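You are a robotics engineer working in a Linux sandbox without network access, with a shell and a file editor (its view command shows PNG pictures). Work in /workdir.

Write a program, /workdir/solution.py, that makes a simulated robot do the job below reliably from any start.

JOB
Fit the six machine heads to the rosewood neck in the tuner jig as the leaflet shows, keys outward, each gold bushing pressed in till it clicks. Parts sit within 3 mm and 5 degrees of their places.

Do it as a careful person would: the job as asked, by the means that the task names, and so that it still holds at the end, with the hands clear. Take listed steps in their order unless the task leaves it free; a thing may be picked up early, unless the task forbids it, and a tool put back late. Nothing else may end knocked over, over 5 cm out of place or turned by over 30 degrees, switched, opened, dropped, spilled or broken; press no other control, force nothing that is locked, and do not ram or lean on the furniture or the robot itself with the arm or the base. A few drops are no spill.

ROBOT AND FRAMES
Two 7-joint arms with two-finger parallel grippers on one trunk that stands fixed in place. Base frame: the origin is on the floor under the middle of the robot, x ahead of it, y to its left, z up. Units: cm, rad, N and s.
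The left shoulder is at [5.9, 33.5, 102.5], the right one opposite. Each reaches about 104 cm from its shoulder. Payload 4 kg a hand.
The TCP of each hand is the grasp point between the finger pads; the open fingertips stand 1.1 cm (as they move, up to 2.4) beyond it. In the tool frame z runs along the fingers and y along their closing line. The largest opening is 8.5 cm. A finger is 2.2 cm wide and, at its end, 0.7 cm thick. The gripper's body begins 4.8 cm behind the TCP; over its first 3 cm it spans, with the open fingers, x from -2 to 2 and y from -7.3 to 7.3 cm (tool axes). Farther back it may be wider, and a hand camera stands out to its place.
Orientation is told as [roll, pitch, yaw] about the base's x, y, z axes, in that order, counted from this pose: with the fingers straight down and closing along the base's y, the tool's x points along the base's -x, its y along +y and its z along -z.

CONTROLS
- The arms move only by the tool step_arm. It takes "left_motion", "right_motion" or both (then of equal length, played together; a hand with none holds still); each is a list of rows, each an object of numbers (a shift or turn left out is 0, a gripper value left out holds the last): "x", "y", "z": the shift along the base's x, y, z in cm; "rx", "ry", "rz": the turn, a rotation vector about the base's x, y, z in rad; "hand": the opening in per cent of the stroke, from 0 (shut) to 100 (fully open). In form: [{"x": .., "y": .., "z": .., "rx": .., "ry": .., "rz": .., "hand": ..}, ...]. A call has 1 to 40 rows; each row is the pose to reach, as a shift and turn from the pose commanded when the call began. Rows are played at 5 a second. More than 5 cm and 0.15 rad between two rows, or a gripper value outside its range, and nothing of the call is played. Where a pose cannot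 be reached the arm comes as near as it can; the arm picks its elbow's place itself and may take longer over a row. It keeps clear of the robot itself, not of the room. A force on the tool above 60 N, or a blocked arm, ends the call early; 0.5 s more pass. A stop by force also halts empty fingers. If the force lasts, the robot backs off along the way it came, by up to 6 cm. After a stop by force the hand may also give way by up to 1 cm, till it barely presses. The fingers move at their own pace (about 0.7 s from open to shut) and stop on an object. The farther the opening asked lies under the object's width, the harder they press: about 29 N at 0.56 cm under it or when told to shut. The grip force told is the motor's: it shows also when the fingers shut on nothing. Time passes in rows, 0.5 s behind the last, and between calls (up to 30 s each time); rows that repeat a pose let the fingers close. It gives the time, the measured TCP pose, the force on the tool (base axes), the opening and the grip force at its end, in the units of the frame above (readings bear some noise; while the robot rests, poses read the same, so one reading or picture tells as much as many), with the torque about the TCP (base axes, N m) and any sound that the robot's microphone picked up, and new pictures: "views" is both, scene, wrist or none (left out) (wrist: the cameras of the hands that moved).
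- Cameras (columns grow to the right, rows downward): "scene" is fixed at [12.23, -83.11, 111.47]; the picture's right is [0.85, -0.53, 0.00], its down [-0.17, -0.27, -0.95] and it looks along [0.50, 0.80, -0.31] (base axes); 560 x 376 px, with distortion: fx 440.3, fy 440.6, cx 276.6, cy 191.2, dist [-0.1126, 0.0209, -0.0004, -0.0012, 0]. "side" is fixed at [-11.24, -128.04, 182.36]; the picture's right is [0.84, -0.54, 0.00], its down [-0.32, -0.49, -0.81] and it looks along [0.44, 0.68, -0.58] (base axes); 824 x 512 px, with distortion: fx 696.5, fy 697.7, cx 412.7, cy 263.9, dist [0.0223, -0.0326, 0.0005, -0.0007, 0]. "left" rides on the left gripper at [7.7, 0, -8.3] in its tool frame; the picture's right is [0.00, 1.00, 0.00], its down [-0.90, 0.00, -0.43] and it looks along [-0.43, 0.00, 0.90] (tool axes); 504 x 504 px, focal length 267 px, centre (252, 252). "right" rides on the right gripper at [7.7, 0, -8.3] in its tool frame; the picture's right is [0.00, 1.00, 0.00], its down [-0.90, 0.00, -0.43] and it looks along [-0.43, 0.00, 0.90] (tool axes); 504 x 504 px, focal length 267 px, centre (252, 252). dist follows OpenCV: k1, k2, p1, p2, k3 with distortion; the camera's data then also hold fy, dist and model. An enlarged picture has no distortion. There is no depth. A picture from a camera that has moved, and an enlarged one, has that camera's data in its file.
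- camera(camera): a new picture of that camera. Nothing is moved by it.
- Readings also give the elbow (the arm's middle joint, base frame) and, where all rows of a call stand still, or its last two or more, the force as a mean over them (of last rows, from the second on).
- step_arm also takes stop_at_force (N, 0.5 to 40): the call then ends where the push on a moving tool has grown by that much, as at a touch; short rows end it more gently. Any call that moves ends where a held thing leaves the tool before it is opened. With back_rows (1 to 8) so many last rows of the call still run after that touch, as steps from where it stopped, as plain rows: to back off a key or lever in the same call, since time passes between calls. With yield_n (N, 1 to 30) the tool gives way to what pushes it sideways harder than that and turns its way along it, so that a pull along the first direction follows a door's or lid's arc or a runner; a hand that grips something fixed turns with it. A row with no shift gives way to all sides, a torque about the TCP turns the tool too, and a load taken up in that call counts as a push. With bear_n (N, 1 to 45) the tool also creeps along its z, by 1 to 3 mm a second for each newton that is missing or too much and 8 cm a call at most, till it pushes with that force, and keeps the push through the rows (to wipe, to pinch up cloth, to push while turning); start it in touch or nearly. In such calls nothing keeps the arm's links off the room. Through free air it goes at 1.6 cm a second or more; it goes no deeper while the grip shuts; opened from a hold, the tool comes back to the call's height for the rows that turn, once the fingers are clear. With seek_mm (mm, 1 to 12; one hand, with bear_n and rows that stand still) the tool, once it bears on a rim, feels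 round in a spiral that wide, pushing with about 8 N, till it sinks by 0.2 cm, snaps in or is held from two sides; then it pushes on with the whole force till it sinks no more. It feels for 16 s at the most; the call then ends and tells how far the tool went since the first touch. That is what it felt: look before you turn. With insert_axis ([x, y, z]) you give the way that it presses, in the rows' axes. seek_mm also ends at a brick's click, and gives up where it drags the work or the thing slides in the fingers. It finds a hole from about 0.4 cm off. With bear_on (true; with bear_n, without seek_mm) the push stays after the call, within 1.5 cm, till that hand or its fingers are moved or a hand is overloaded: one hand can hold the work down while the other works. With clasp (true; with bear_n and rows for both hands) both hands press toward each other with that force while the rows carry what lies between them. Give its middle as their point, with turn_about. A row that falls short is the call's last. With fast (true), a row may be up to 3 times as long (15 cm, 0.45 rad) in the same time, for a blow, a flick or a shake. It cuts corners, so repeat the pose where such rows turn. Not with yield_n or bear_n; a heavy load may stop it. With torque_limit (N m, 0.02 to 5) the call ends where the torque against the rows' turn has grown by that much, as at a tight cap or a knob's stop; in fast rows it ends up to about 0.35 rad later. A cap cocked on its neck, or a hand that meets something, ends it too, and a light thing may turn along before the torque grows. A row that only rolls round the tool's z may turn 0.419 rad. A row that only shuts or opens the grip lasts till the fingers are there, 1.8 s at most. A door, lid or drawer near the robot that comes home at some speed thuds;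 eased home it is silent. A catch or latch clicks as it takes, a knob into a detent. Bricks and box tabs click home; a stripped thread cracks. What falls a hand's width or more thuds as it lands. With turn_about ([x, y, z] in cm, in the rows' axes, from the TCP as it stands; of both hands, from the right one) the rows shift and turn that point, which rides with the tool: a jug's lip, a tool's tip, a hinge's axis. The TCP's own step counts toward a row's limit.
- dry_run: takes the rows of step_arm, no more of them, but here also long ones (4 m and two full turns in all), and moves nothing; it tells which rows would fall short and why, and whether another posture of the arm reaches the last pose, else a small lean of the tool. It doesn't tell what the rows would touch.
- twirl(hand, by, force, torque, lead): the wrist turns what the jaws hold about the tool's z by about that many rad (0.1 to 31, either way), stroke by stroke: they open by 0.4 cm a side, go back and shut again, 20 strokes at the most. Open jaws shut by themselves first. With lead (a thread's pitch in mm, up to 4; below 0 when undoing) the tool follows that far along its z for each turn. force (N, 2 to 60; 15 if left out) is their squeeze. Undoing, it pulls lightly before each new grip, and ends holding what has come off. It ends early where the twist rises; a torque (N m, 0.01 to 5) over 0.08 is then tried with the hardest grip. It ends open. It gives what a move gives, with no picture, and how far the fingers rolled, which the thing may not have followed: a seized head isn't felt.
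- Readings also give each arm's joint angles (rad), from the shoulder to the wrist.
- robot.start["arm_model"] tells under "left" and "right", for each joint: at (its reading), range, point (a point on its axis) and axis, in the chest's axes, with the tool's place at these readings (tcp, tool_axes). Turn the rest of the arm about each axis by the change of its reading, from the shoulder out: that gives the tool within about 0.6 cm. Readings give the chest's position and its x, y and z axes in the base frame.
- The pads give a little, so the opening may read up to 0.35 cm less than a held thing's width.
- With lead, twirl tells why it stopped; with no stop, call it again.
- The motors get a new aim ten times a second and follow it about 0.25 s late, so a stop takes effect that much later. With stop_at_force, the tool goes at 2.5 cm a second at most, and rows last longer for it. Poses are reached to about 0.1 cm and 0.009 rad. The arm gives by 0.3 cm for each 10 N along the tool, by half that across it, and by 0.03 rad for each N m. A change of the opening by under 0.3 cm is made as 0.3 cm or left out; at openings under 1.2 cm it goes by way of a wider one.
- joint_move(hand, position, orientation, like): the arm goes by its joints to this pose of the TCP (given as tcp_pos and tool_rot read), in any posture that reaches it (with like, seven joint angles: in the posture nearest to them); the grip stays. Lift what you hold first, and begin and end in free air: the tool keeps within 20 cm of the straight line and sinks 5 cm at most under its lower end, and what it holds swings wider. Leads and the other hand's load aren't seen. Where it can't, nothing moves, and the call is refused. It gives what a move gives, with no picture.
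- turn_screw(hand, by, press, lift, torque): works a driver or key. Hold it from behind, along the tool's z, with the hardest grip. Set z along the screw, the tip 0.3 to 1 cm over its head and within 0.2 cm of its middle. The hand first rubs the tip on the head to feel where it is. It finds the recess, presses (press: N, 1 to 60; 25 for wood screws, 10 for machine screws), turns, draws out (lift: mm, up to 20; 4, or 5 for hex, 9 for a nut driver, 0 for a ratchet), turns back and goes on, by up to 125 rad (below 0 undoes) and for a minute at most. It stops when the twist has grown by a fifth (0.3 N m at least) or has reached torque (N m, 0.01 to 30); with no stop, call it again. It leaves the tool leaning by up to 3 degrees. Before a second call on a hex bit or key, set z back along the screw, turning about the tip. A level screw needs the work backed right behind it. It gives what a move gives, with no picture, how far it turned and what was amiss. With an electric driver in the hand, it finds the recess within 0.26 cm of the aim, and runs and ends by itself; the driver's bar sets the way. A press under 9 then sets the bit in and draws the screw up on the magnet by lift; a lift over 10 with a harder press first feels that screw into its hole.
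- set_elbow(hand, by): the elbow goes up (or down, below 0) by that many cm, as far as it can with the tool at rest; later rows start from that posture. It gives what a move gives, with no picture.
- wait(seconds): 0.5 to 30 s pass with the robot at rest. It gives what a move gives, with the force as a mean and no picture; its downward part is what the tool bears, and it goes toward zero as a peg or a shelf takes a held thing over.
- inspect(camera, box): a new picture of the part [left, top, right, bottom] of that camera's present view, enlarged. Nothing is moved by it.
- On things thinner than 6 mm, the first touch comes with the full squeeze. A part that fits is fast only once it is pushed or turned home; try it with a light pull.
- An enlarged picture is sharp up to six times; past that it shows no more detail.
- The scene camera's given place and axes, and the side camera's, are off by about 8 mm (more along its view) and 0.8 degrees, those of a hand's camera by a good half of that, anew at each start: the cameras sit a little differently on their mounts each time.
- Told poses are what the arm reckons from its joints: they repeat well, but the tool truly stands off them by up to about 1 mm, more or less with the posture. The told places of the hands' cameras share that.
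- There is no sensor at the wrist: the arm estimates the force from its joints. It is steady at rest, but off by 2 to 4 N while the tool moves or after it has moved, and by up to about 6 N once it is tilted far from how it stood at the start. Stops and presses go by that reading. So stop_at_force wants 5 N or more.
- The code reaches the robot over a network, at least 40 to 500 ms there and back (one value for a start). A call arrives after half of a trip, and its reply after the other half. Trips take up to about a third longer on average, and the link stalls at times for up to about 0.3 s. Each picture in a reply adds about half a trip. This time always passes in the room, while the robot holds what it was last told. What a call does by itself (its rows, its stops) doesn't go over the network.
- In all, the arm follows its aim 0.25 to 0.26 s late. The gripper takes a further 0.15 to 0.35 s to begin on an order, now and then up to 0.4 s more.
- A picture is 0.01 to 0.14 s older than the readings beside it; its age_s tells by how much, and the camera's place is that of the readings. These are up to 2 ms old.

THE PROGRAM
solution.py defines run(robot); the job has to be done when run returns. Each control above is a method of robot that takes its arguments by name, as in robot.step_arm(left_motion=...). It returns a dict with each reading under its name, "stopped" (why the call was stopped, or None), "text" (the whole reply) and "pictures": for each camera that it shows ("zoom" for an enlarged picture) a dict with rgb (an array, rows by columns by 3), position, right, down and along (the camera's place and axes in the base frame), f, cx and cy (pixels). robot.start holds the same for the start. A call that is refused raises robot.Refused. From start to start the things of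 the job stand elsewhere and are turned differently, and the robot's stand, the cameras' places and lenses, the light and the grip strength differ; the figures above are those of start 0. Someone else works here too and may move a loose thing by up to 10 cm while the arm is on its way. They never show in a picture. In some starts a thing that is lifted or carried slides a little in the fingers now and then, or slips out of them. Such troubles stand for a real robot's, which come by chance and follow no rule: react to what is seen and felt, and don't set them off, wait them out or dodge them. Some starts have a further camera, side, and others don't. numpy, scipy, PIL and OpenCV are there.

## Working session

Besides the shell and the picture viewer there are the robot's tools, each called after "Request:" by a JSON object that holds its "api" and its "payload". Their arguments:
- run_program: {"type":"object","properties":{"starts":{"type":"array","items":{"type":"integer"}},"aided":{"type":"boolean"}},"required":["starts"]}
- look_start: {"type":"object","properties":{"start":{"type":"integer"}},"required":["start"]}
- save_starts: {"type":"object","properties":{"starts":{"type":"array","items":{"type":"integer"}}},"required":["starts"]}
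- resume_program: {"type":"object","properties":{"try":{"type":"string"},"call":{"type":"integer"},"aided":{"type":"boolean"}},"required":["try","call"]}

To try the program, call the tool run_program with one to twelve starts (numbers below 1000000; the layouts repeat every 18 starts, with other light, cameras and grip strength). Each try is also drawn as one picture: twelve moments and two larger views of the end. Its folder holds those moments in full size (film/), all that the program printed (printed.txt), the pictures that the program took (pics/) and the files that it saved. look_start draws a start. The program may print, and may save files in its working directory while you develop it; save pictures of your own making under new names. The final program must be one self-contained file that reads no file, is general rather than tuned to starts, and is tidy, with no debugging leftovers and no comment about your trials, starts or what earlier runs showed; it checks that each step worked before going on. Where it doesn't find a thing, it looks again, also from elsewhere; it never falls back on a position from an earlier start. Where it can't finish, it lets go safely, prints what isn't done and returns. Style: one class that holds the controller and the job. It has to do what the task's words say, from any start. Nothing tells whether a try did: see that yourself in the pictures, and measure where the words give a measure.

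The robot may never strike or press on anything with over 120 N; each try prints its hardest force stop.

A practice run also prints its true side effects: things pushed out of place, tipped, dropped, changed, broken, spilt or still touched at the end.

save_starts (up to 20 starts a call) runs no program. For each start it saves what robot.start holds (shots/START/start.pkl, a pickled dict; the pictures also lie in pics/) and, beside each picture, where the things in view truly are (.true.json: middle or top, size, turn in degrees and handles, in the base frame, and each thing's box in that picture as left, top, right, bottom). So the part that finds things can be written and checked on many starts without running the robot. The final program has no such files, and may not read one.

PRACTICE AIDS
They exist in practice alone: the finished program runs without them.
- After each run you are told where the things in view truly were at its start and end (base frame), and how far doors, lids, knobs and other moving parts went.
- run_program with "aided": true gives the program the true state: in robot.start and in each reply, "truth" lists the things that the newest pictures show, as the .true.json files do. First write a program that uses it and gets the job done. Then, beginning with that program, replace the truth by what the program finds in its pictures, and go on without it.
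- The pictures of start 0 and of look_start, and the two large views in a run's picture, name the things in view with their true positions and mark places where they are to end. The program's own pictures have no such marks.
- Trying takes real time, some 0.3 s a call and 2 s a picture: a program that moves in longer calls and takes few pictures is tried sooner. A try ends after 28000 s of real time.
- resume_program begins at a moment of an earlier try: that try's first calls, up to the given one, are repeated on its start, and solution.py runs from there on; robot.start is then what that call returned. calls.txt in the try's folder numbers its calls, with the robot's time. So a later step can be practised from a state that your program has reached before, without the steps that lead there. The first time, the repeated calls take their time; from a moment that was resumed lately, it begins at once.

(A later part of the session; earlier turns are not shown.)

View /tmp/m.png

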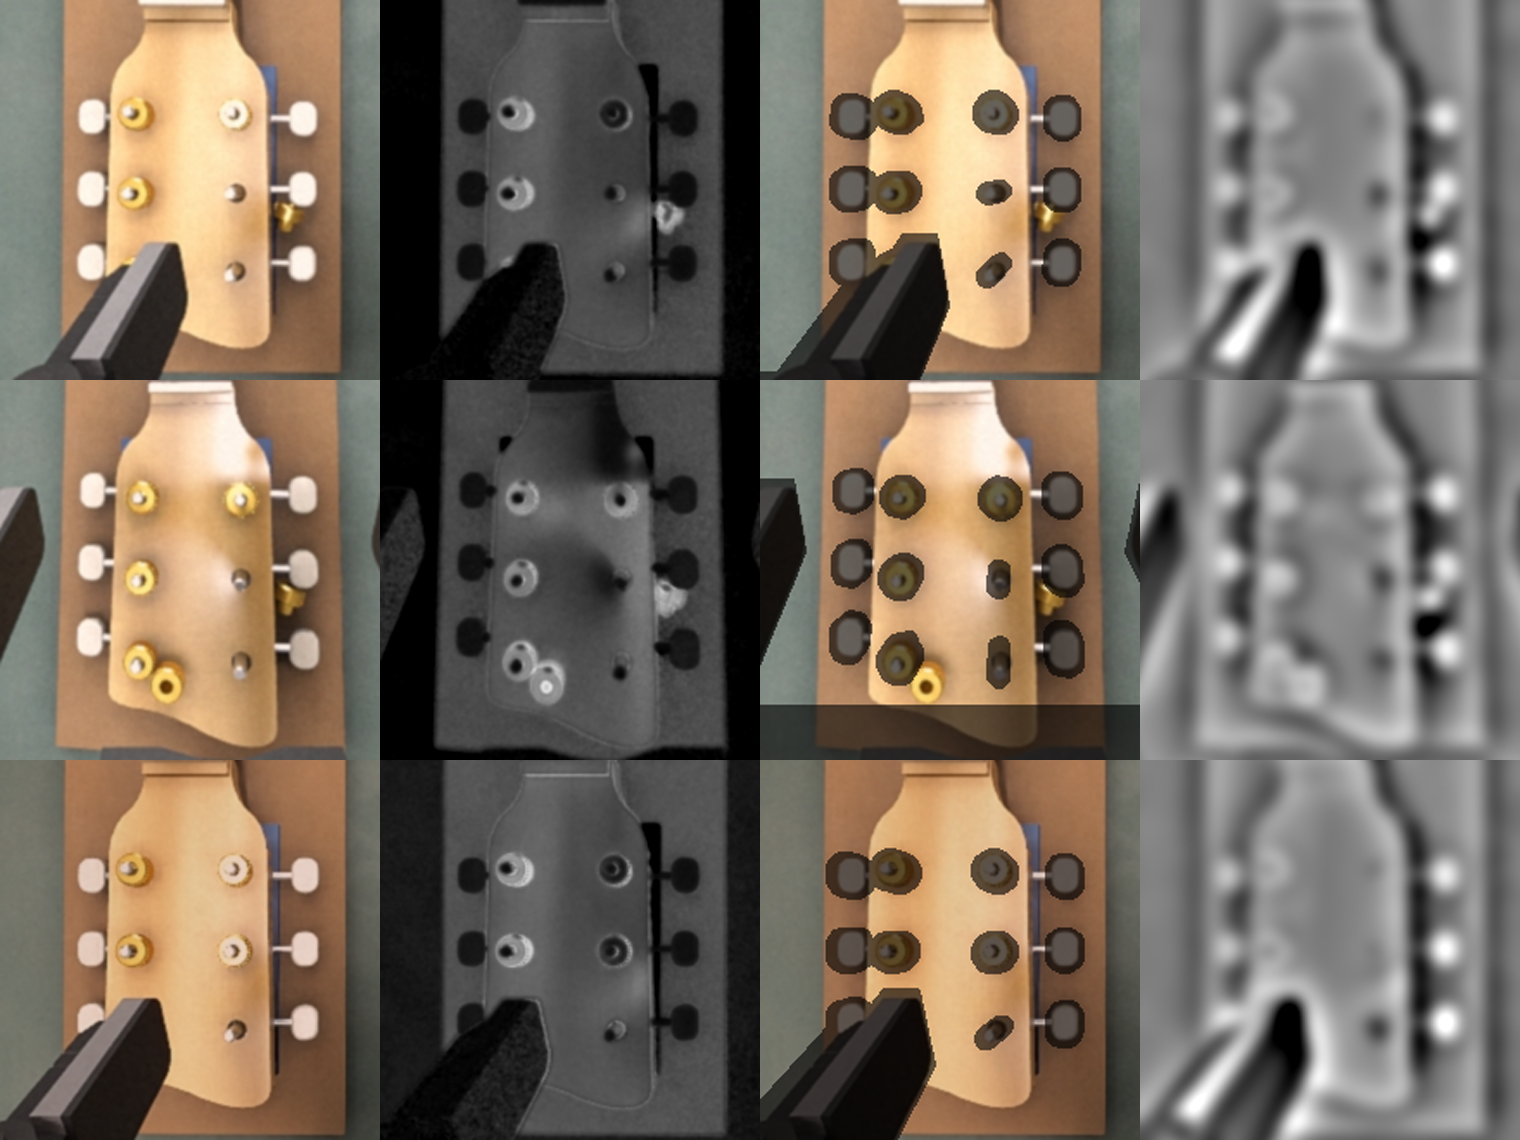

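```bash
cd /workdir && ls && wc -l src/*.py && cat build.py && cat src/a_geometry.py
```

```text
__pycache__
bb.py
bb2.py
bd.py
build.py
collect.py
data.py
dev.py
devsol.py
ed.py
fv.py
hd.py
held.pkl
hl.py
ht.py
ht2.py
hv.py
lg.sh
mont.py
pics
pv.py
rec.py
rp.py
runs
sh2.py
shots
show.py
sl.py
sm.py
solution.py
src
src_v1
src_v2
src_v3
start0
surv_014.pkl
surv_015.pkl
surv_016.pkl
t1.py
t10.py
t11.py
t12.py
t2.py
t3.py
t4.py
t5.py
t6.py
t7.py
t8.py
t9.py
vis.py
  317 src/a_geometry.py
  340 src/b_vision.py
  264 src/c_planning.py
  732 src/d_job.py
   49 src/z_dev.py
 1702 total
import sys,re
dev=len(sys.argv)<2
s=''.join(open('/workdir/src/'+f).read() for f in('a_geometry.py','b_vision.py','c_planning.py','d_job.py'))
if dev:
    s+=open('/workdir/src/z_dev.py').read()
    open('/workdir/devsol.py','w').write(s)
else:
    s=''.join(l for l in s.splitlines(True) if '#DBG' not in l)
open('/workdir/solution.py','w').write(s)
print(len(s.splitlines()),'lines')
"""Fit six machine heads to a guitar neck in a tuner jig.

The order is the leaflet's: the heads into the jig's pockets with their keys outward, the neck
down over their posts, then a bushing onto each post, pressed till it clicks.

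The left hand does the small parts and all the looking, the right hand carries the neck. Every
pose is measured by fitting a model of the thing to the left hand's pictures.
Units are cm, rad and N; a pose is a 4 x 4 matrix in the base frame.
"""
import itertools
import re

import cv2
import numpy as np
from scipy.ndimage import maximum_filter1d
from scipy.optimize import least_squares
from scipy.spatial.transform import Rotation

LEFT, RIGHT = "left", "right"
UP = np.array([0.0, 0.0, 1.0])
DEG = np.pi / 180


# ---------------------------------------------------------------- geometry

def frame(at=(0, 0, 0), turn=(0, 0, 0)):
    """The pose with this position and rotation vector."""
    pose = np.eye(4)
    pose[:3, :3] = cv2.Rodrigues(np.array(turn, float))[0]
    pose[:3, 3] = at
    return pose


def flat(at, yaw):
    return frame(at, (0, 0, yaw))


def raised(pose, height):
    return frame((0, 0, height)) @ pose


def turned(pose, turn, about):
    """The pose, turned by a rotation vector about a point."""
    return frame(about, turn) @ frame(-np.asarray(about)) @ pose


def place(pose, points):
    return np.asarray(points, float) @ pose[:3, :3].T + pose[:3, 3]


def unit(vectors):
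    return vectors / (np.linalg.norm(vectors, axis=-1, keepdims=True) + 1e-12)


def turn_between(start, end):
    return Rotation.from_matrix(end[:3, :3] @ start[:3, :3].T).as_rotvec()


def distance(first, second):
    return np.linalg.norm(first[:3, 3] - second[:3, 3])


def tilt_of(pose):
    return np.arccos(np.clip(pose[2, 2], -1, 1))


def swing_of(axis):
    """The level rotation vector that takes the vertical to this axis."""
    return unit(np.cross(UP, axis)) * np.arccos(np.clip(axis[2], -1, 1))


def levelled(pose):
    return turned(pose, -swing_of(pose[:3, 2]), pose[:3, 3])


def yaw_of(pose):
    level = levelled(pose)
    return np.arctan2(level[1, 0], level[0, 0])


inverse = np.linalg.inv


# ---------------------------------------------------------------- models of the things
# A model has edges (rows of centre, tangent, outward direction and rounding radius) and solids
# (rows of centre, half size and the radius of the upright corners). A small part also has a middle
# and is held by a round stretch of its z axis, of some width and span; the fingers have to keep
# off its other solids.

def ring(centre, half, corner=0.0, rounding=0.0, step=0.25):
    """The edge of a level rounded rectangle or circle."""
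    rows = []
    inner = np.array(half, float) - corner
    for quarter in range(4):
        angle = quarter * np.pi / 2
        out = np.round([np.cos(angle), np.sin(angle)])
        along = np.array([-out[1], out[0]])
        length = np.abs(along) @ inner
        count = int(round(2 * length / step))
        spots = [(out * inner + along * length * ((2 * i + 1) / count - 1), out)
                 for i in range(count)]
        count = max(int(round(corner * np.pi / 2 / step)), 3) if corner else 0
        for bend in angle + (np.arange(count) + 0.5) / max(count, 1) * np.pi / 2:
            spots.append(((out + along) * inner, np.array([np.cos(bend), np.sin(bend)])))
        for spot, normal in spots:
            rows.append([*(centre[:2] + spot + (corner - rounding) * normal), centre[2],
                         -normal[1], normal[0], 0, *normal, 0, rounding])
    return np.array(rows)


def circle(centre, radius, step=0.2):
    return ring(centre, (radius, radius), radius, step=step)


def rod(start, end, radius, step=0.25):
    """Both outlines of a round rod."""
    start, end = np.array(start, float), np.array(end, float)
    spots = np.linspace(start, end, int(np.linalg.norm(end - start) / step) + 2)
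    return np.array([[*spot, *(side * unit(end - start)), 0, 0, 0, radius]
                     for spot in spots for side in (1, -1)])


def model(edges, solids, **more):
    return {"edges": np.vstack(edges), "solids": np.array(solids, float), **more}


def depth_in(solids, points):
    """How far the points lie outside the nearest solid; below 0 inside it."""
    over = np.abs(points[..., None, :] - solids[:, :3]) - solids[:, 3:6]
    across = over[..., :2] + solids[:, 6:]
    aside = (np.linalg.norm(np.maximum(across, 0), axis=-1)
             + np.minimum(across.max(-1), 0) - solids[:, 6])
    return np.maximum(aside, over[..., 2]).min(-1, initial=np.inf)


def corners_of(solid):
    """The vertices of a solid."""
    angles = (np.arange(16) + 0.5) * np.pi / 8
    normals = np.c_[np.cos(angles), np.sin(angles)]
    outline = np.sign(normals) * (solid[3:5] - solid[6]) + normals * solid[6]
    return solid[:3] + np.array([[*spot, side * solid[5]] for spot in outline for side in (1, -1)])


# A machine head: the origin is under its post, z runs up the post and x out along the key.
BODY_HEIGHT, POST_TOP = 1.3, 4.1
KEY = np.array([3.35, 0, 0.9])
BODY_AND_KEY = [[0, 0, 0.65, 1.1, 1.0, 0.65, 0.4], [*KEY, 0.75, 0.95, 0.3, 0.65],
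                [1.9, 0, KEY[2], 0.8, 0.19, 0.19, 0], [0, 0, 1.4, 0.36, 0.36, 0.1, 0.36]]
HEAD = model(
    [ring((0, 0, 1.24), (1.06, 0.97), 0.39, 0.06), ring(KEY, (0.75, 0.95), 0.65, 0.3, 0.2),
     rod((1.7, 0, KEY[2]), (2.5, 0, KEY[2]), 0.18), rod((0, 0, 1.9), (0, 0, 3.6), 0.3),
     circle((0, 0, 3.99), 0.3, 0.12), ring((0, 0, 0.06), (1.08, 0.98), 0.4, 0.06, 0.6)],
    BODY_AND_KEY + [[0, 0, 2.7, 0.3, 0.3, 1.4, 0.3]],
    name="machine head", middle=(1.4, 0, 1.3), width=0.6, span=(1.9, 3.9),
    other={"solids": np.array(BODY_AND_KEY)})
POST = model([circle((0, 0, 4.1), 0.21), circle((0, 0, 4.0), 0.3, 0.1),
              rod((0, 0, 3.0), (0, 0, 3.6), 0.3)], [[0, 0, 2.7, 0.3, 0.3, 1.3, 0.3]])

# A bushing: the origin is at its narrow end, z runs toward its knurled collar.
SLEEVE, BUSHING_TOP = 0.6, 1.4
BUSHING = model(
    [circle((0, 0, 1.4), 0.33, 0.06), circle((0, 0, 1.4), 0.68, 0.15),
     circle((0, 0, 1.28), 0.81, 0.4), circle((0, 0, 0.66), 0.81, 0.4),
     circle((0, 0, SLEEVE), 0.71, 0.15), circle((0, 0, SLEEVE), 0.48, 0.15),
     circle((0, 0, 0), 0.34, 0.06),
     rod((0, 0, 0.72), (0, 0, 1.22), 0.81, 0.12), rod((0, 0, 0.15), (0, 0, 0.5), 0.47, 0.12)],
    [[0, 0, 1.0, 0.68, 0.68, 0.4, 0.68], [0, 0, 0.95, 0.8, 0.8, 0.29, 0.8],
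     [0, 0, 0.3, 0.44, 0.44, 0.3, 0.44]],
    name="bushing", middle=(0, 0, 0.9), width=1.55, span=(0.65, 1.35), other={"solids": []})

# The jig: the origin is amid the pockets at their floors' height, y points away from the heel.
SEATS = [np.array([2.5 * row, 4.0 * column, 0]) for row in (1, -1) for column in (-1, 0, 1)]
HEAD_PLACES = [flat(seat, 0 if seat[0] > 0 else np.pi) for seat in SEATS]
POCKET_DEPTH, JIG_BASE = 0.4, 1.4
JIG = model(
    [ring(seat + POCKET_DEPTH * UP, (1.2, 1.1), step=0.4) for seat in SEATS]
    + [ring((0, 0, POCKET_DEPTH), (4.3, 7.0), step=0.4)],
    [[0, -18.3, -0.7, 8.0, 28.75, 0.7, 0], [0, 0, 0.2, 4.3, 7.0, 0.2, 0],
     [0, -42.8, 1.25, 4.4, 2.6, 1.25, 0]])

# The neck: the origin is amid the holes on the headstock's back, the axes are the jig's.
HEADSTOCK, NECK_BALANCE, NECK_WIDTH = 1.4, -19.2, 4.7
NECK = model([circle(seat + HEADSTOCK * UP, 0.5) for seat in SEATS],
             [[0, 0.2, 0.7, 4.2, 7.8, 0.7, 1.0], [0, -27.0, 1.3, 2.8, 19.2, 1.3, 0]])
HEADSTOCK_OUTLINE = [(2.2, -8.8), (4.0, -5.3), (4.1, 5.9), (1.2, 6.4), (-3.2, 7.9), (-4.1, 7.3),
                     (-4.0, -5.3), (-2.2, -8.8)]

# What still shows of the six heads when the neck lies on them, in the jig's frame.
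KEYS_AND_TIPS = model(
    [ring(place(pose, KEY), (0.75, 0.95), 0.65, 0.3, 0.2) for pose in HEAD_PLACES]
    + [circle(seat + 3.99 * UP, 0.3) for seat in SEATS],
    NECK["solids"] + (0, 0, BODY_HEIGHT, 0, 0, 0, 0))

# The board that the parts come on: the origin is in the middle of its top, the pegs toward x.
BOARD_HEIGHT = 0.9
PEGS = [np.array([x, y, 0.45]) for x in (7.5, 12.5) for y in (-6, 0, 6)]
BOARD = model([ring((0, 0, 0), (15.1, 9.1), step=1.0)],
              [[0, 0, -0.45, 15.5, 9.5, 0.45, 0]] + [[*peg, 0.28, 0.28, 0.45, 0.28] for peg in PEGS])

# Beyond the board lie things that are not looked at, and the hand had better not lean over them.
CLUTTER = {"solids": np.array([[0, 26, 4, 25, 11, 5, 0]])}


# ---------------------------------------------------------------- the gripper

STROKE = 8.5
FINGERS_DOWN = np.diag([-1.0, 1.0, -1.0, 1.0])
CAMERA_AT = np.array([7.7, 0, -8.3])
CAMERA_PITCH = 25.5 * DEG
SHOULDER = {LEFT: np.array([5.9, 33.5, 102.5]), RIGHT: np.array([5.9, -33.5, 102.5])}
UPPER_ARM, FOREARM, WRIST = 42.0, 31.4, 30.9


def tip_reach(opening):
    """How far the fingertips stand beyond the TCP: they swing on parallel links."""
    return np.sqrt(5.7 ** 2 - (opening / 2 - 0.5) ** 2) - 3.25


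def gripper_solids(opening):
    """The fingers, their links and the palm, then the bulk behind them, in the tool's frame."""
    tip, gap = tip_reach(opening), opening / 2
    knuckle, spans = tip - 4.8 + gap / 8, []
    for half, near, far, back, front in (
            (1.1, gap, gap + 0.75, tip - 1.3, tip), (1.1, gap, gap + 1.3, knuckle, tip - 1.2),
            (1.4, gap, gap + 3.2, tip - 6.0, knuckle), (2.0, 0, 6.5 + gap / 5, -8.4, tip - 6.0)):
        spans += [(-half, half, near, far, back, front), (-half, half, -far, -near, back, front)]
    spans += [(-3.8, 3.8, -3.8, 3.8, -16, -10), (-5.5, -3.3, -2, 2, -12.1, -8.4),
              (6.3, 9.8, -1.5, 1.5, -11.6, -8.3), (3, 7.7, -4.8, 4.8, -16.5, -14)]
    spans = np.array(spans).reshape(-1, 3, 2)
    return np.c_[spans.mean(2), (spans[..., 1] - spans[..., 0]) / 2, np.zeros(len(spans))]


def tool_pose(at, heading, lean):
    """Fingers down, the camera toward the heading; a lean above 0 brings it over the fingertips."""
    return flat(at, heading + np.pi) @ frame(turn=(0, lean, 0)) @ FINGERS_DOWN


def with_point_at(tool, point, target):
    """The tool's pose, shifted so that this point of its own frame lies at the target."""
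    return frame(target - place(tool, point)) @ tool


def with_corner_at(tool, opening, target):
    """The tool's pose, shifted so that the fingertips' low corners straddle the target."""
    side = 1.1 if tool[2, 0] < 0 else -1.1
    return with_point_at(tool, (side, 0, tip_reach(opening)), target)


def looking(eye, point, heading):
    """The tool's pose that puts its camera at eye and aims it at the point."""
    tool = with_point_at(tool_pose((0, 0, 0), heading, CAMERA_PITCH), CAMERA_AT, eye)
    return turned(tool, swing_of(unit(eye - point)), eye)


def bearing(hand, points):
    """The direction in which the points lie from the shoulder."""
    offsets = points - SHOULDER[hand]
    return np.arctan2(offsets[..., 1], offsets[..., 0])


def wrists_of(tools):
    return tools[..., :3, 3] - WRIST * tools[..., :3, 2]


def bend_of(hand, tools):
    """How far the tool points down from the forearm; where that passes 0, the wrist flips over."""
    arm = wrists_of(tools) - SHOULDER[hand]
    reach = np.linalg.norm(arm, axis=-1)
    fold = (FOREARM ** 2 + reach ** 2 - UPPER_ARM ** 2) / (2 * FOREARM * reach)
    forearm = np.arccos(np.clip(fold, -1, 1)) - np.arcsin(arm[..., 2] / reach)
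    outward = np.sum(unit(arm * (1, 1, 0)) * tools[..., :3, 2], axis=-1)
    return np.arctan2(-tools[..., 2, 2], outward) - forearm


def twist_of(hand, tools):
    """How far the camera is turned from the arm's own direction; the wrist allows half a turn."""
    side, along = tools[..., :3, 0], tools[..., :3, 2]
    level = side + side[..., 2:] / (1.001 - along[..., 2:]) * along
    twist = np.arctan2(level[..., 1], level[..., 0]) - bearing(hand, wrists_of(tools))
    return (twist + np.pi) % (2 * np.pi) - np.pi


def attitude(hand, tool):
    """The tool's swing from the vertical, and its heading within the turn that the wrist has."""
    heading = bearing(hand, wrists_of(tool)) + twist_of(hand, tool)
    return np.r_[swing_of(-tool[:3, 2])[:2], heading]


def path_between(hand, start, end, step, turn_step=0.13):
    """Evenly spaced poses from start to end, turning the way that the wrist allows."""
    first, last = attitude(hand, start), attitude(hand, end)
    count = int(max(distance(start, end) / step, np.linalg.norm(last - first) / turn_step)) + 1
    path = []
    for share in np.arange(1, count) / count:
        now = first + share * (last - first)
        at = start[:3, 3] + share * (end[:3, 3] - start[:3, 3])
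        path.append(frame(at, (*now[:2], 0)) @ tool_pose((0, 0, 0), now[2], 0))
    return path + [end]


def path_through(hand, poses, step, turn_step=0.13):
    return [pose for start, end in zip(poses, poses[1:])
            for pose in path_between(hand, start, end, step, turn_step)]


def rows_along(start, path, opening=None):
    """The path as shifts and turns from the start; the turns run on smoothly past half a turn."""
    rows, last = [], np.zeros(3)
    for pose in path:
        turn = turn_between(start, pose)
        last = min(turn, turn - 2 * np.pi * unit(turn), key=lambda each: np.linalg.norm(each - last))
        values = np.r_[pose[:3, 3] - start[:3, 3], last]
        rows.append(dict(zip(("x", "y", "z", "rx", "ry", "rz"), map(float, values))))
        if opening is not None:
            rows[-1]["hand"] = float(np.clip(100 * opening / STROKE, 0, 100))
    return rows
```

```bash
cd /workdir && cat src/b_vision.py
```

```text
# ---------------------------------------------------------------- pictures
# A view holds a picture with its lens, the camera's pose and the pixels that nothing hides.

# How far a fit may move a thing: along three axes, then about them.
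FREE = (1, 1, 1, 0.5, 0.5, 0.5)
LEVEL = (1, 1, 1, 0.003, 0.003, 0.5)
SLIDING = (1, 1, 0.02, 0.002, 0.002, 0.1)
ON_POST = (0.3, 0.3, 0.1, 0.005, 0.005, 0.005)
IN_FINGERS = (0.2, 0.02, 0.1, 0.003, 0.02, 0.1)
CARRIED = (0.3, 0.4, 0.15, 0.03, 0.004, 0.02)


def make_view(picture, mount, tool, opening):
    """The camera's place is reckoned from the tool's, so that both err alike."""
    axes = np.c_[picture["right"], picture["down"], picture["along"]]
    told = frame(place(tool, CAMERA_AT), Rotation.from_matrix(axes).as_rotvec())
    rgb = cv2.GaussianBlur(picture["rgb"].astype(np.float32), (0, 0), 0.7)
    view = {"rgb": rgb, "f": picture["f"], "centre": np.array([picture["cx"], picture["cy"]]),
            "told": told, "camera": told @ mount, "tool": tool,
            "free": np.ones(rgb.shape[:2], np.uint8)}
    return hiding(view, [(gripper_solids(opening)[:8], tool)], 0.04)


def pixels_of(view, points):
    local = (points - view["camera"][:3, 3]) @ view["camera"][:3, :3]
    return view["f"] * local[..., :2] / np.maximum(local[..., 2:], 0.3) + view["centre"]


def pixel_size(view, point):
    """The size of a pixel at this point, in cm."""
    return max((point - view["camera"][:3, 3]) @ view["camera"][:3, 2], 1.0) / view["f"]


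def hiding(view, things, margin=0.15):
    """The view without the pixels that these (solids, pose) cover."""
    free = view["free"].copy()
    for solids, pose in things:
        for solid in solids + np.array([0, 0, 0, 1, 1, 1, 1]) * margin:
            outline = pixels_of(view, place(pose, corners_of(solid)))
            cv2.fillConvexPoly(free, cv2.convexHull(outline.astype(np.int32)), 0)
    return {**view, "free": free}


def sample(image, pixels, blend=cv2.INTER_LINEAR):
    """The image's values at these pixels; 0 outside it."""
    count = pixels.size // 2
    spots = np.zeros((-(-count // 1024) * 1024 + 1024, 2), np.float32)
    spots[:count] = pixels.reshape(-1, 2) - 0.5
    values = cv2.remap(image, spots.reshape(-1, 1024, 2), None, blend)
    return values.reshape(len(spots), -1)[:count].reshape(pixels.shape[:-1] + image.shape[2:])


def is_free(view, pixels):
    return sample(view["free"], pixels, cv2.INTER_NEAREST) > 0


def outline_in(view, thing, pose, solid=True):
    """The model's outline as this view sees it: points, their outward normals, which show."""
    edges = thing["edges"]
    sight = unit(place(inverse(pose), view["camera"][:3, 3]) - edges[:, :3])
    normals = unit(np.cross(edges[:, 3:6], sight))
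    normals[np.sum(normals * edges[:, 6:9], 1) < 0] *= -1
    points = edges[:, :3] + edges[:, 9:] * normals
    shows = np.abs(np.sum(sight * edges[:, 3:6], 1)) < 0.95
    if solid:
        steps = np.r_[0.12, np.arange(0.3, 4.5, 0.3)][:, None, None]
        shows &= depth_in(thing["solids"], points + steps * sight).min(0) > -0.04
    return place(pose, points), normals @ pose[:3, :3].T, shows


def edge_profiles(view, thing, pose, reach):
    """Across the outline at each visible point: offsets in cm, and the picture's contrast there."""
    points, normals, shows = outline_in(view, thing, pose)
    size = pixel_size(view, pose[:3, 3])
    pixels = pixels_of(view, points)
    across = pixels_of(view, points + size * normals) - pixels
    along = across[:, ::-1] * (1, -1)
    steps = np.arange(-np.ceil(reach / size) - 2, np.ceil(reach / size) + 2.1, 0.5)
    spots = pixels[:, None] + steps[:, None] * across[:, None]
    colours = sum(sample(view["rgb"], spots + side * along[:, None]) for side in (-1, 0, 1)) / 3
    colours = np.sqrt(colours + 8)
    contrast = np.linalg.norm(colours[:, 4:] - colours[:, :-4], axis=2)
    free = is_free(view, spots)
    contrast *= free[:, 4:] & free[:, :-4]
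    shows &= is_free(view, pixels)
    return points[shows], normals[shows], steps[2:-2] * size, contrast[shows], size


def fit(thing, pose, views, reach=0.3, slack=FREE, pivot=(0, 0, 0), axes=np.eye(3)):
    """Move the model onto the edges in the views. Gives its pose and the share that is borne out.

    slack is how far it may be expected to move: in cm at the pivot along the axes (the columns),
    and in rad about them.
    """
    prior, softness = pose, np.kron(np.eye(2), axes) / slack
    stiffness = softness @ softness.T
    for width in np.geomspace(reach / 2, 0.025, 4):
        found = [edge_profiles(view, thing, pose, 2.5 * width) for view in views]
        origin, change = place(pose, pivot), np.zeros(6)
        astray = np.r_[origin - place(prior, pivot), turn_between(prior, pose)]
        for _ in range(6):
            matrix, pull = stiffness.copy(), -stiffness @ astray
            for points, normals, offsets, contrast, size in found:
                slopes = np.c_[normals, np.cross(points - origin, normals)]
                spread = max(width, size)
                near = np.exp(-0.5 * ((offsets - (slopes @ change)[:, None]) / spread) ** 2)
                peaks = contrast ** 4 / (contrast.max(1, keepdims=True) ** 4 + 0.05) * near
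                weights = peaks.max(1, initial=0) / (0.02 + 2 * spread) ** 2
                aims = peaks @ offsets / (peaks.sum(1) + 1e-9)
                matrix += slopes.T @ (slopes * weights[:, None])
                pull += slopes.T @ (aims * weights)
            change = np.linalg.solve(matrix, pull)
        pose = frame(change[:3]) @ turned(pose, change[3:], origin)
    return pose, support(thing, pose, views)


def support(thing, pose, views):
    """The share of the model's visible outline that has an edge of the pictures on it.

    Each view may be off by the little that the arm errs about its camera's place.
    """
    total, count = 0, 0
    nudges = np.array([(*nudge, 0) for nudge in itertools.product((-0.05, 0, 0.05), repeat=2)])
    for view in views:
        _, normals, offsets, contrast, size = edge_profiles(view, thing, pose, 0.18)
        shifts = nudges @ view["camera"][:3, :3].T @ normals.T
        best = (contrast * (np.abs(offsets - shifts[..., None]) <= max(0.04, 0.7 * size))).max(2)
        total += (np.minimum(best / 0.8, 1) * (best / (contrast.max(1) + 1e-6)) ** 2).sum(1).max()
        count += len(normals)
    return total / max(count, min(0.25 * len(thing["edges"]), 32))


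def warmth(view):
    red, _, blue = np.moveaxis(view["rgb"], 2, 0)
    return (red - blue) / (view["rgb"].sum(2) + 30)


def lightness(view):
    values = np.log(view["rgb"][..., 0] + view["rgb"][..., 1] + 20)
    return values - np.median(values[view["free"] > 0])


def box(half_x, low_y, high_y, x=0.0):
    return [(x - half_x, low_y), (x + half_x, low_y), (x + half_x, high_y), (x - half_x, high_y)]


# How the flat things look from above: the measure, the extent, the height of the face over the
# model's origin, and the polygons to paint with their values.
JIG_LOOK = (warmth, (9.5, 13), POCKET_DEPTH,
            [(box(8, -20, 10.3), 0.25), (box(4.3, -7, 7), -0.35)]
            + [(box(1.2, y - 1.1, y + 1.1, x), 0.15) for x, y, _ in SEATS])
NECK_LOOK = (lightness, (5.5, 11), HEADSTOCK,
             [(HEADSTOCK_OUTLINE, 0.6), (box(2.2, -12, -9.8), -0.4)]
             + [(box(0.45, y - 0.45, y + 0.45, x), -1.0) for x, y, _ in SEATS])
BOARD_LOOK = (warmth, (17, 11), 0.0, [(box(15.5, -9.5, 9.5), 0.15), (box(15.1, -9.1, 9.1), -0.2)])


def find_flat(look, views, middle, span, heights, yaws, cell=0.25):
    """The pose within span of middle where a flat thing's look fits best, and how well it does."""
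    measure, extent, face, polygons = look
    cells = np.round(np.array(extent) / cell).astype(int)
    template = np.zeros(2 * cells[::-1] + 1, np.float32)
    for polygon, value in polygons:
        corners = np.round((np.array(polygon) / cell + cells) * 16).astype(np.int32)
        cv2.fillPoly(template, [corners], value, shift=4)
    template = cv2.GaussianBlur(template, (0, 0), 0.8)
    half = int((span + max(extent)) / cell)
    steps = np.arange(-half, half + 1) * cell
    grid = np.stack([*np.meshgrid(steps, steps), np.zeros((len(steps),) * 2)], -1)
    images = [measure(view) for view in views]
    best = (None, -1.0)
    for height in heights:
        origin = np.array([middle[0], middle[1], height])
        total, count = 0, 1e-3
        for view, image in zip(views, images):
            pixels = pixels_of(view, grid + origin + face * UP)
            free = is_free(view, pixels)
            total, count = total + sample(image, pixels) * free, count + free
        mosaic = cv2.GaussianBlur((total / count).astype(np.float32), (0, 0), 0.8)
        mosaic[::2, ::2] += 0.03
        for yaw in yaws:
            turn = cv2.getRotationMatrix2D((half, half), yaw / DEG, 1)
            upright = cv2.warpAffine(mosaic, turn, mosaic.shape, borderMode=cv2.BORDER_REFLECT)
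            scores = cv2.matchTemplate(upright, template, cv2.TM_CCOEFF_NORMED)
            _, score, _, spot = cv2.minMaxLoc(scores)
            if score > best[1]:
                best = (flat(origin, yaw) @ frame((*(spot + cells - half) * cell, 0)), score)
    return best


def calibrated(views, jig):
    """The camera's true place on its mount and the jig's pose, from views all round the plate."""
    spots, seen = JIG["edges"][::9, :3], []
    for view in views:
        rough, _ = find_flat(JIG_LOOK, [view], jig[:3, 3], 3, jig[2, 3] + np.arange(-1.5, 1.6, 0.5),
                             [yaw_of(jig)], 0.2)
        fitted, _ = fit(JIG, rough, [view], 0.5, (1, 1, 1, 0.03, 0.03, 0.05))
        seen.append(pixels_of(view, place(fitted, spots)))

    def misses(values):
        mount, points = frame(values[:3], values[3:6]), place(flat(values[6:9], values[9]), spots)
        errors = [(pixels_of({**view, "camera": view["told"] @ mount}, points) - pixels).ravel()
                  * pixel_size(view, jig[:3, 3]) for view, pixels in zip(views, seen)]
        return np.r_[np.concatenate(errors), 0.3 * values[:3], 15 * values[3:6]]

    start = np.r_[np.zeros(6), jig[:3, 3], yaw_of(jig)]
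    values = least_squares(misses, start, loss="soft_l1", f_scale=0.1).x
    return frame(values[:3], values[3:6]), flat(values[6:9], values[9]), np.std(misses(values))


def blurred(view, image, width, point):
    return cv2.GaussianBlur(image, (0, 0), width / pixel_size(view, point))


def ivory_spots(view, point):
    white = np.log(view["rgb"].min(2) + 20)
    return blurred(view, white, 0.25, point) - blurred(view, white, 1.0, point)


def goldness(view):
    red, green, blue = np.moveaxis(view["rgb"], 2, 0)
    return np.clip((np.minimum(red, green) - blue) / (green + 20) * 5 - 1.25, 0, 1)


def bright_spots(view, point):
    bright = np.log(view["rgb"][..., 0] + 40) + 0.4 * goldness(view)
    return 1.5 * (blurred(view, bright, 0.5, point) - blurred(view, bright, 1.2, point))


def busyness(view, point):
    """Where the picture has edges close by."""
    colours = blurred(view, np.sqrt(view["rgb"] + 8), 0.06, point)
    slope = np.sqrt(sum(np.gradient(colours, axis=axis) ** 2 for axis in (0, 1)).sum(2))
    return blurred(view, np.minimum(slope / pixel_size(view, point) / 8, 1), 0.25, point)


def seen_in(views, images, points, doubt=0.7):
    """What the views agree on at these points: their mean less their scatter."""
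    total, squares, count = 0, 0, 1e-6
    for view, image in zip(views, images):
        pixels = pixels_of(view, points)
        free = is_free(view, pixels)
        values = sample(image, pixels) * free
        total, squares, count = total + values, squares + values ** 2, count + free
    scatter = np.sqrt(np.maximum(squares / count - (total / count) ** 2, 0))
    return (total / (count + 0.5) - doubt * scatter) * (count > 1.5)


def landmarks(thing, views, middle, span, floor, count):
    """The likeliest spots within span of middle for a head's key or for a bushing."""
    middle = np.array([middle[0], middle[1], floor + 1.5])
    steps = [np.arange(-reach, reach, 0.25) for reach in np.broadcast_to(span, 2)]
    grid = middle + np.stack(np.meshgrid(*steps, np.arange(-1.0, 3.7, 0.35)), -1).reshape(-1, 3)
    images = [(ivory_spots if thing is HEAD else bright_spots)(view, middle) for view in views]
    grid = grid[seen_in(views, images, grid) > 0.05]
    weights = 1.0
    if thing is BUSHING:
        golds = [blurred(view, goldness(view), 0.7, middle) for view in views]
        weights = np.minimum(seen_in(views, golds, grid, -1) / 0.04, 1)
    found = []
    while len(grid) and len(found) < count:
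        scores = seen_in(views, images, grid) * weights
        if scores.max() < 0.08:
            break
        found.append((grid[np.argmax(scores)], scores.max()))
        for view, image in zip(views, images):
            spot = pixels_of(view, found[-1][0]).astype(int).tolist()
            cv2.circle(image, spot, int(1.05 / pixel_size(view, found[-1][0])), 0, -1)
    return found


def attitudes(tilts, step, spins):
    """Rotation matrices, spread evenly over these tilts, with so many spins about the axis."""
    angles = [(heading, tilt, spin - heading) for tilt in tilts
              for heading in np.linspace(0, 2 * np.pi, int(2 * np.pi * np.sin(tilt) / step) + 2)[1:]
              for spin in np.arange(spins) * 2 * np.pi / spins]
    return Rotation.from_euler("ZYZ", angles).as_matrix()


HEAD_TURNS = attitudes(np.arange(0, 151, 15) * DEG, 15 * DEG, 30)
HEAD_SKELETON = np.array([(2, 0, 0.9), (0.8, 0.8, 1.2), (0.8, -0.8, 1.2), (-0.8, 0.8, 1.2),
                          (-0.8, -0.8, 1.2), (0, 0, 1.6), (0, 0, 2.4), (0, 0, 3.2), (0, 0, 3.8)])
BUSHING_TURNS = attitudes(np.array([45, 90, 135]) * DEG, 40 * DEG, 1)


def hull_of(thing, pose):
    return place(pose, np.vstack([corners_of(solid) for solid in thing["solids"]]))


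def posed(turn, landmark, spot):
    pose = np.eye(4)
    pose[:3, :3], pose[:3, 3] = turn, spot - turn @ landmark
    return pose


def best_of(thing, fits, floor):
    """The best borne out of the fits that do not sink into the floor."""
    fits = [each for each in fits if hull_of(thing, each[0])[:, 2].min() > floor - 0.35]
    return max(fits, key=lambda each: each[1], default=(np.eye(4), 0.0))


def head_at(views, key, floor):
    """The pose of the head whose key is at this spot, and its support."""
    points = key + np.einsum("nij,mj->nmi", HEAD_TURNS, HEAD_SKELETON - KEY)
    ranks = seen_in(views, [busyness(view, key) for view in views], points).mean(1)
    ranks[points[..., 2].min(1) < floor - 0.4] = 0
    fits = [(np.eye(4), 0.0)]
    while len(fits) < 16 and ranks.max() > 0:
        best = np.argmax(ranks)
        ranks[np.linalg.norm(points - points[best], axis=2).max(1) < 1.1] = 0
        fits.append(fit(HEAD, posed(HEAD_TURNS[best], KEY, key), views, 0.6))
    return best_of(HEAD, fits, floor)


def bushing_at(views, spot, floor):
    """The pose of the bushing at this spot, and its support. Standing is likelier than lying."""
    standing = [fit(BUSHING, frame(spot + rise * UP, (tilt, 0, 0)) @ frame((0, 0, -middle)),
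                    views, 0.4, LEVEL)
                for tilt, middle in ((0, 1.4), (np.pi, 0.6)) for rise in (-0.4, 0, 0.4)]
    lying = [fit(BUSHING, posed(turn, 0.8 * UP, spot - 0.2 * UP), views, 0.5)
             for turn in BUSHING_TURNS]
    fits = [(pose, share + 0.06 * (pose[2, 2] < 0)) for pose, share in standing]
    return best_of(BUSHING, fits + [(pose, share - 0.04) for pose, share in lying], floor)


def heads_in(views, middle, span, floor, count):
    """Up to count heads within span of middle, the best borne out first."""
    fits = []
    for key, _ in landmarks(HEAD, views, middle, span, floor, 3 * count + 2):
        if all(share < 0.7 or depth_in(HEAD["solids"], place(inverse(pose), key)) > 0.6
               for pose, share in fits):
            fits.append(head_at(views, key, floor))
    kept = []
    for pose, share in sorted(fits, key=lambda each: -each[1]):
        spots = place(pose, [KEY, (0, 0, 0.65), (0, 0, 3)])
        if all(depth_in(HEAD["solids"], place(inverse(other), spots)).min() > 0.3
               for other, _ in kept):
            kept.append((pose, share))
    return kept[:count]
```

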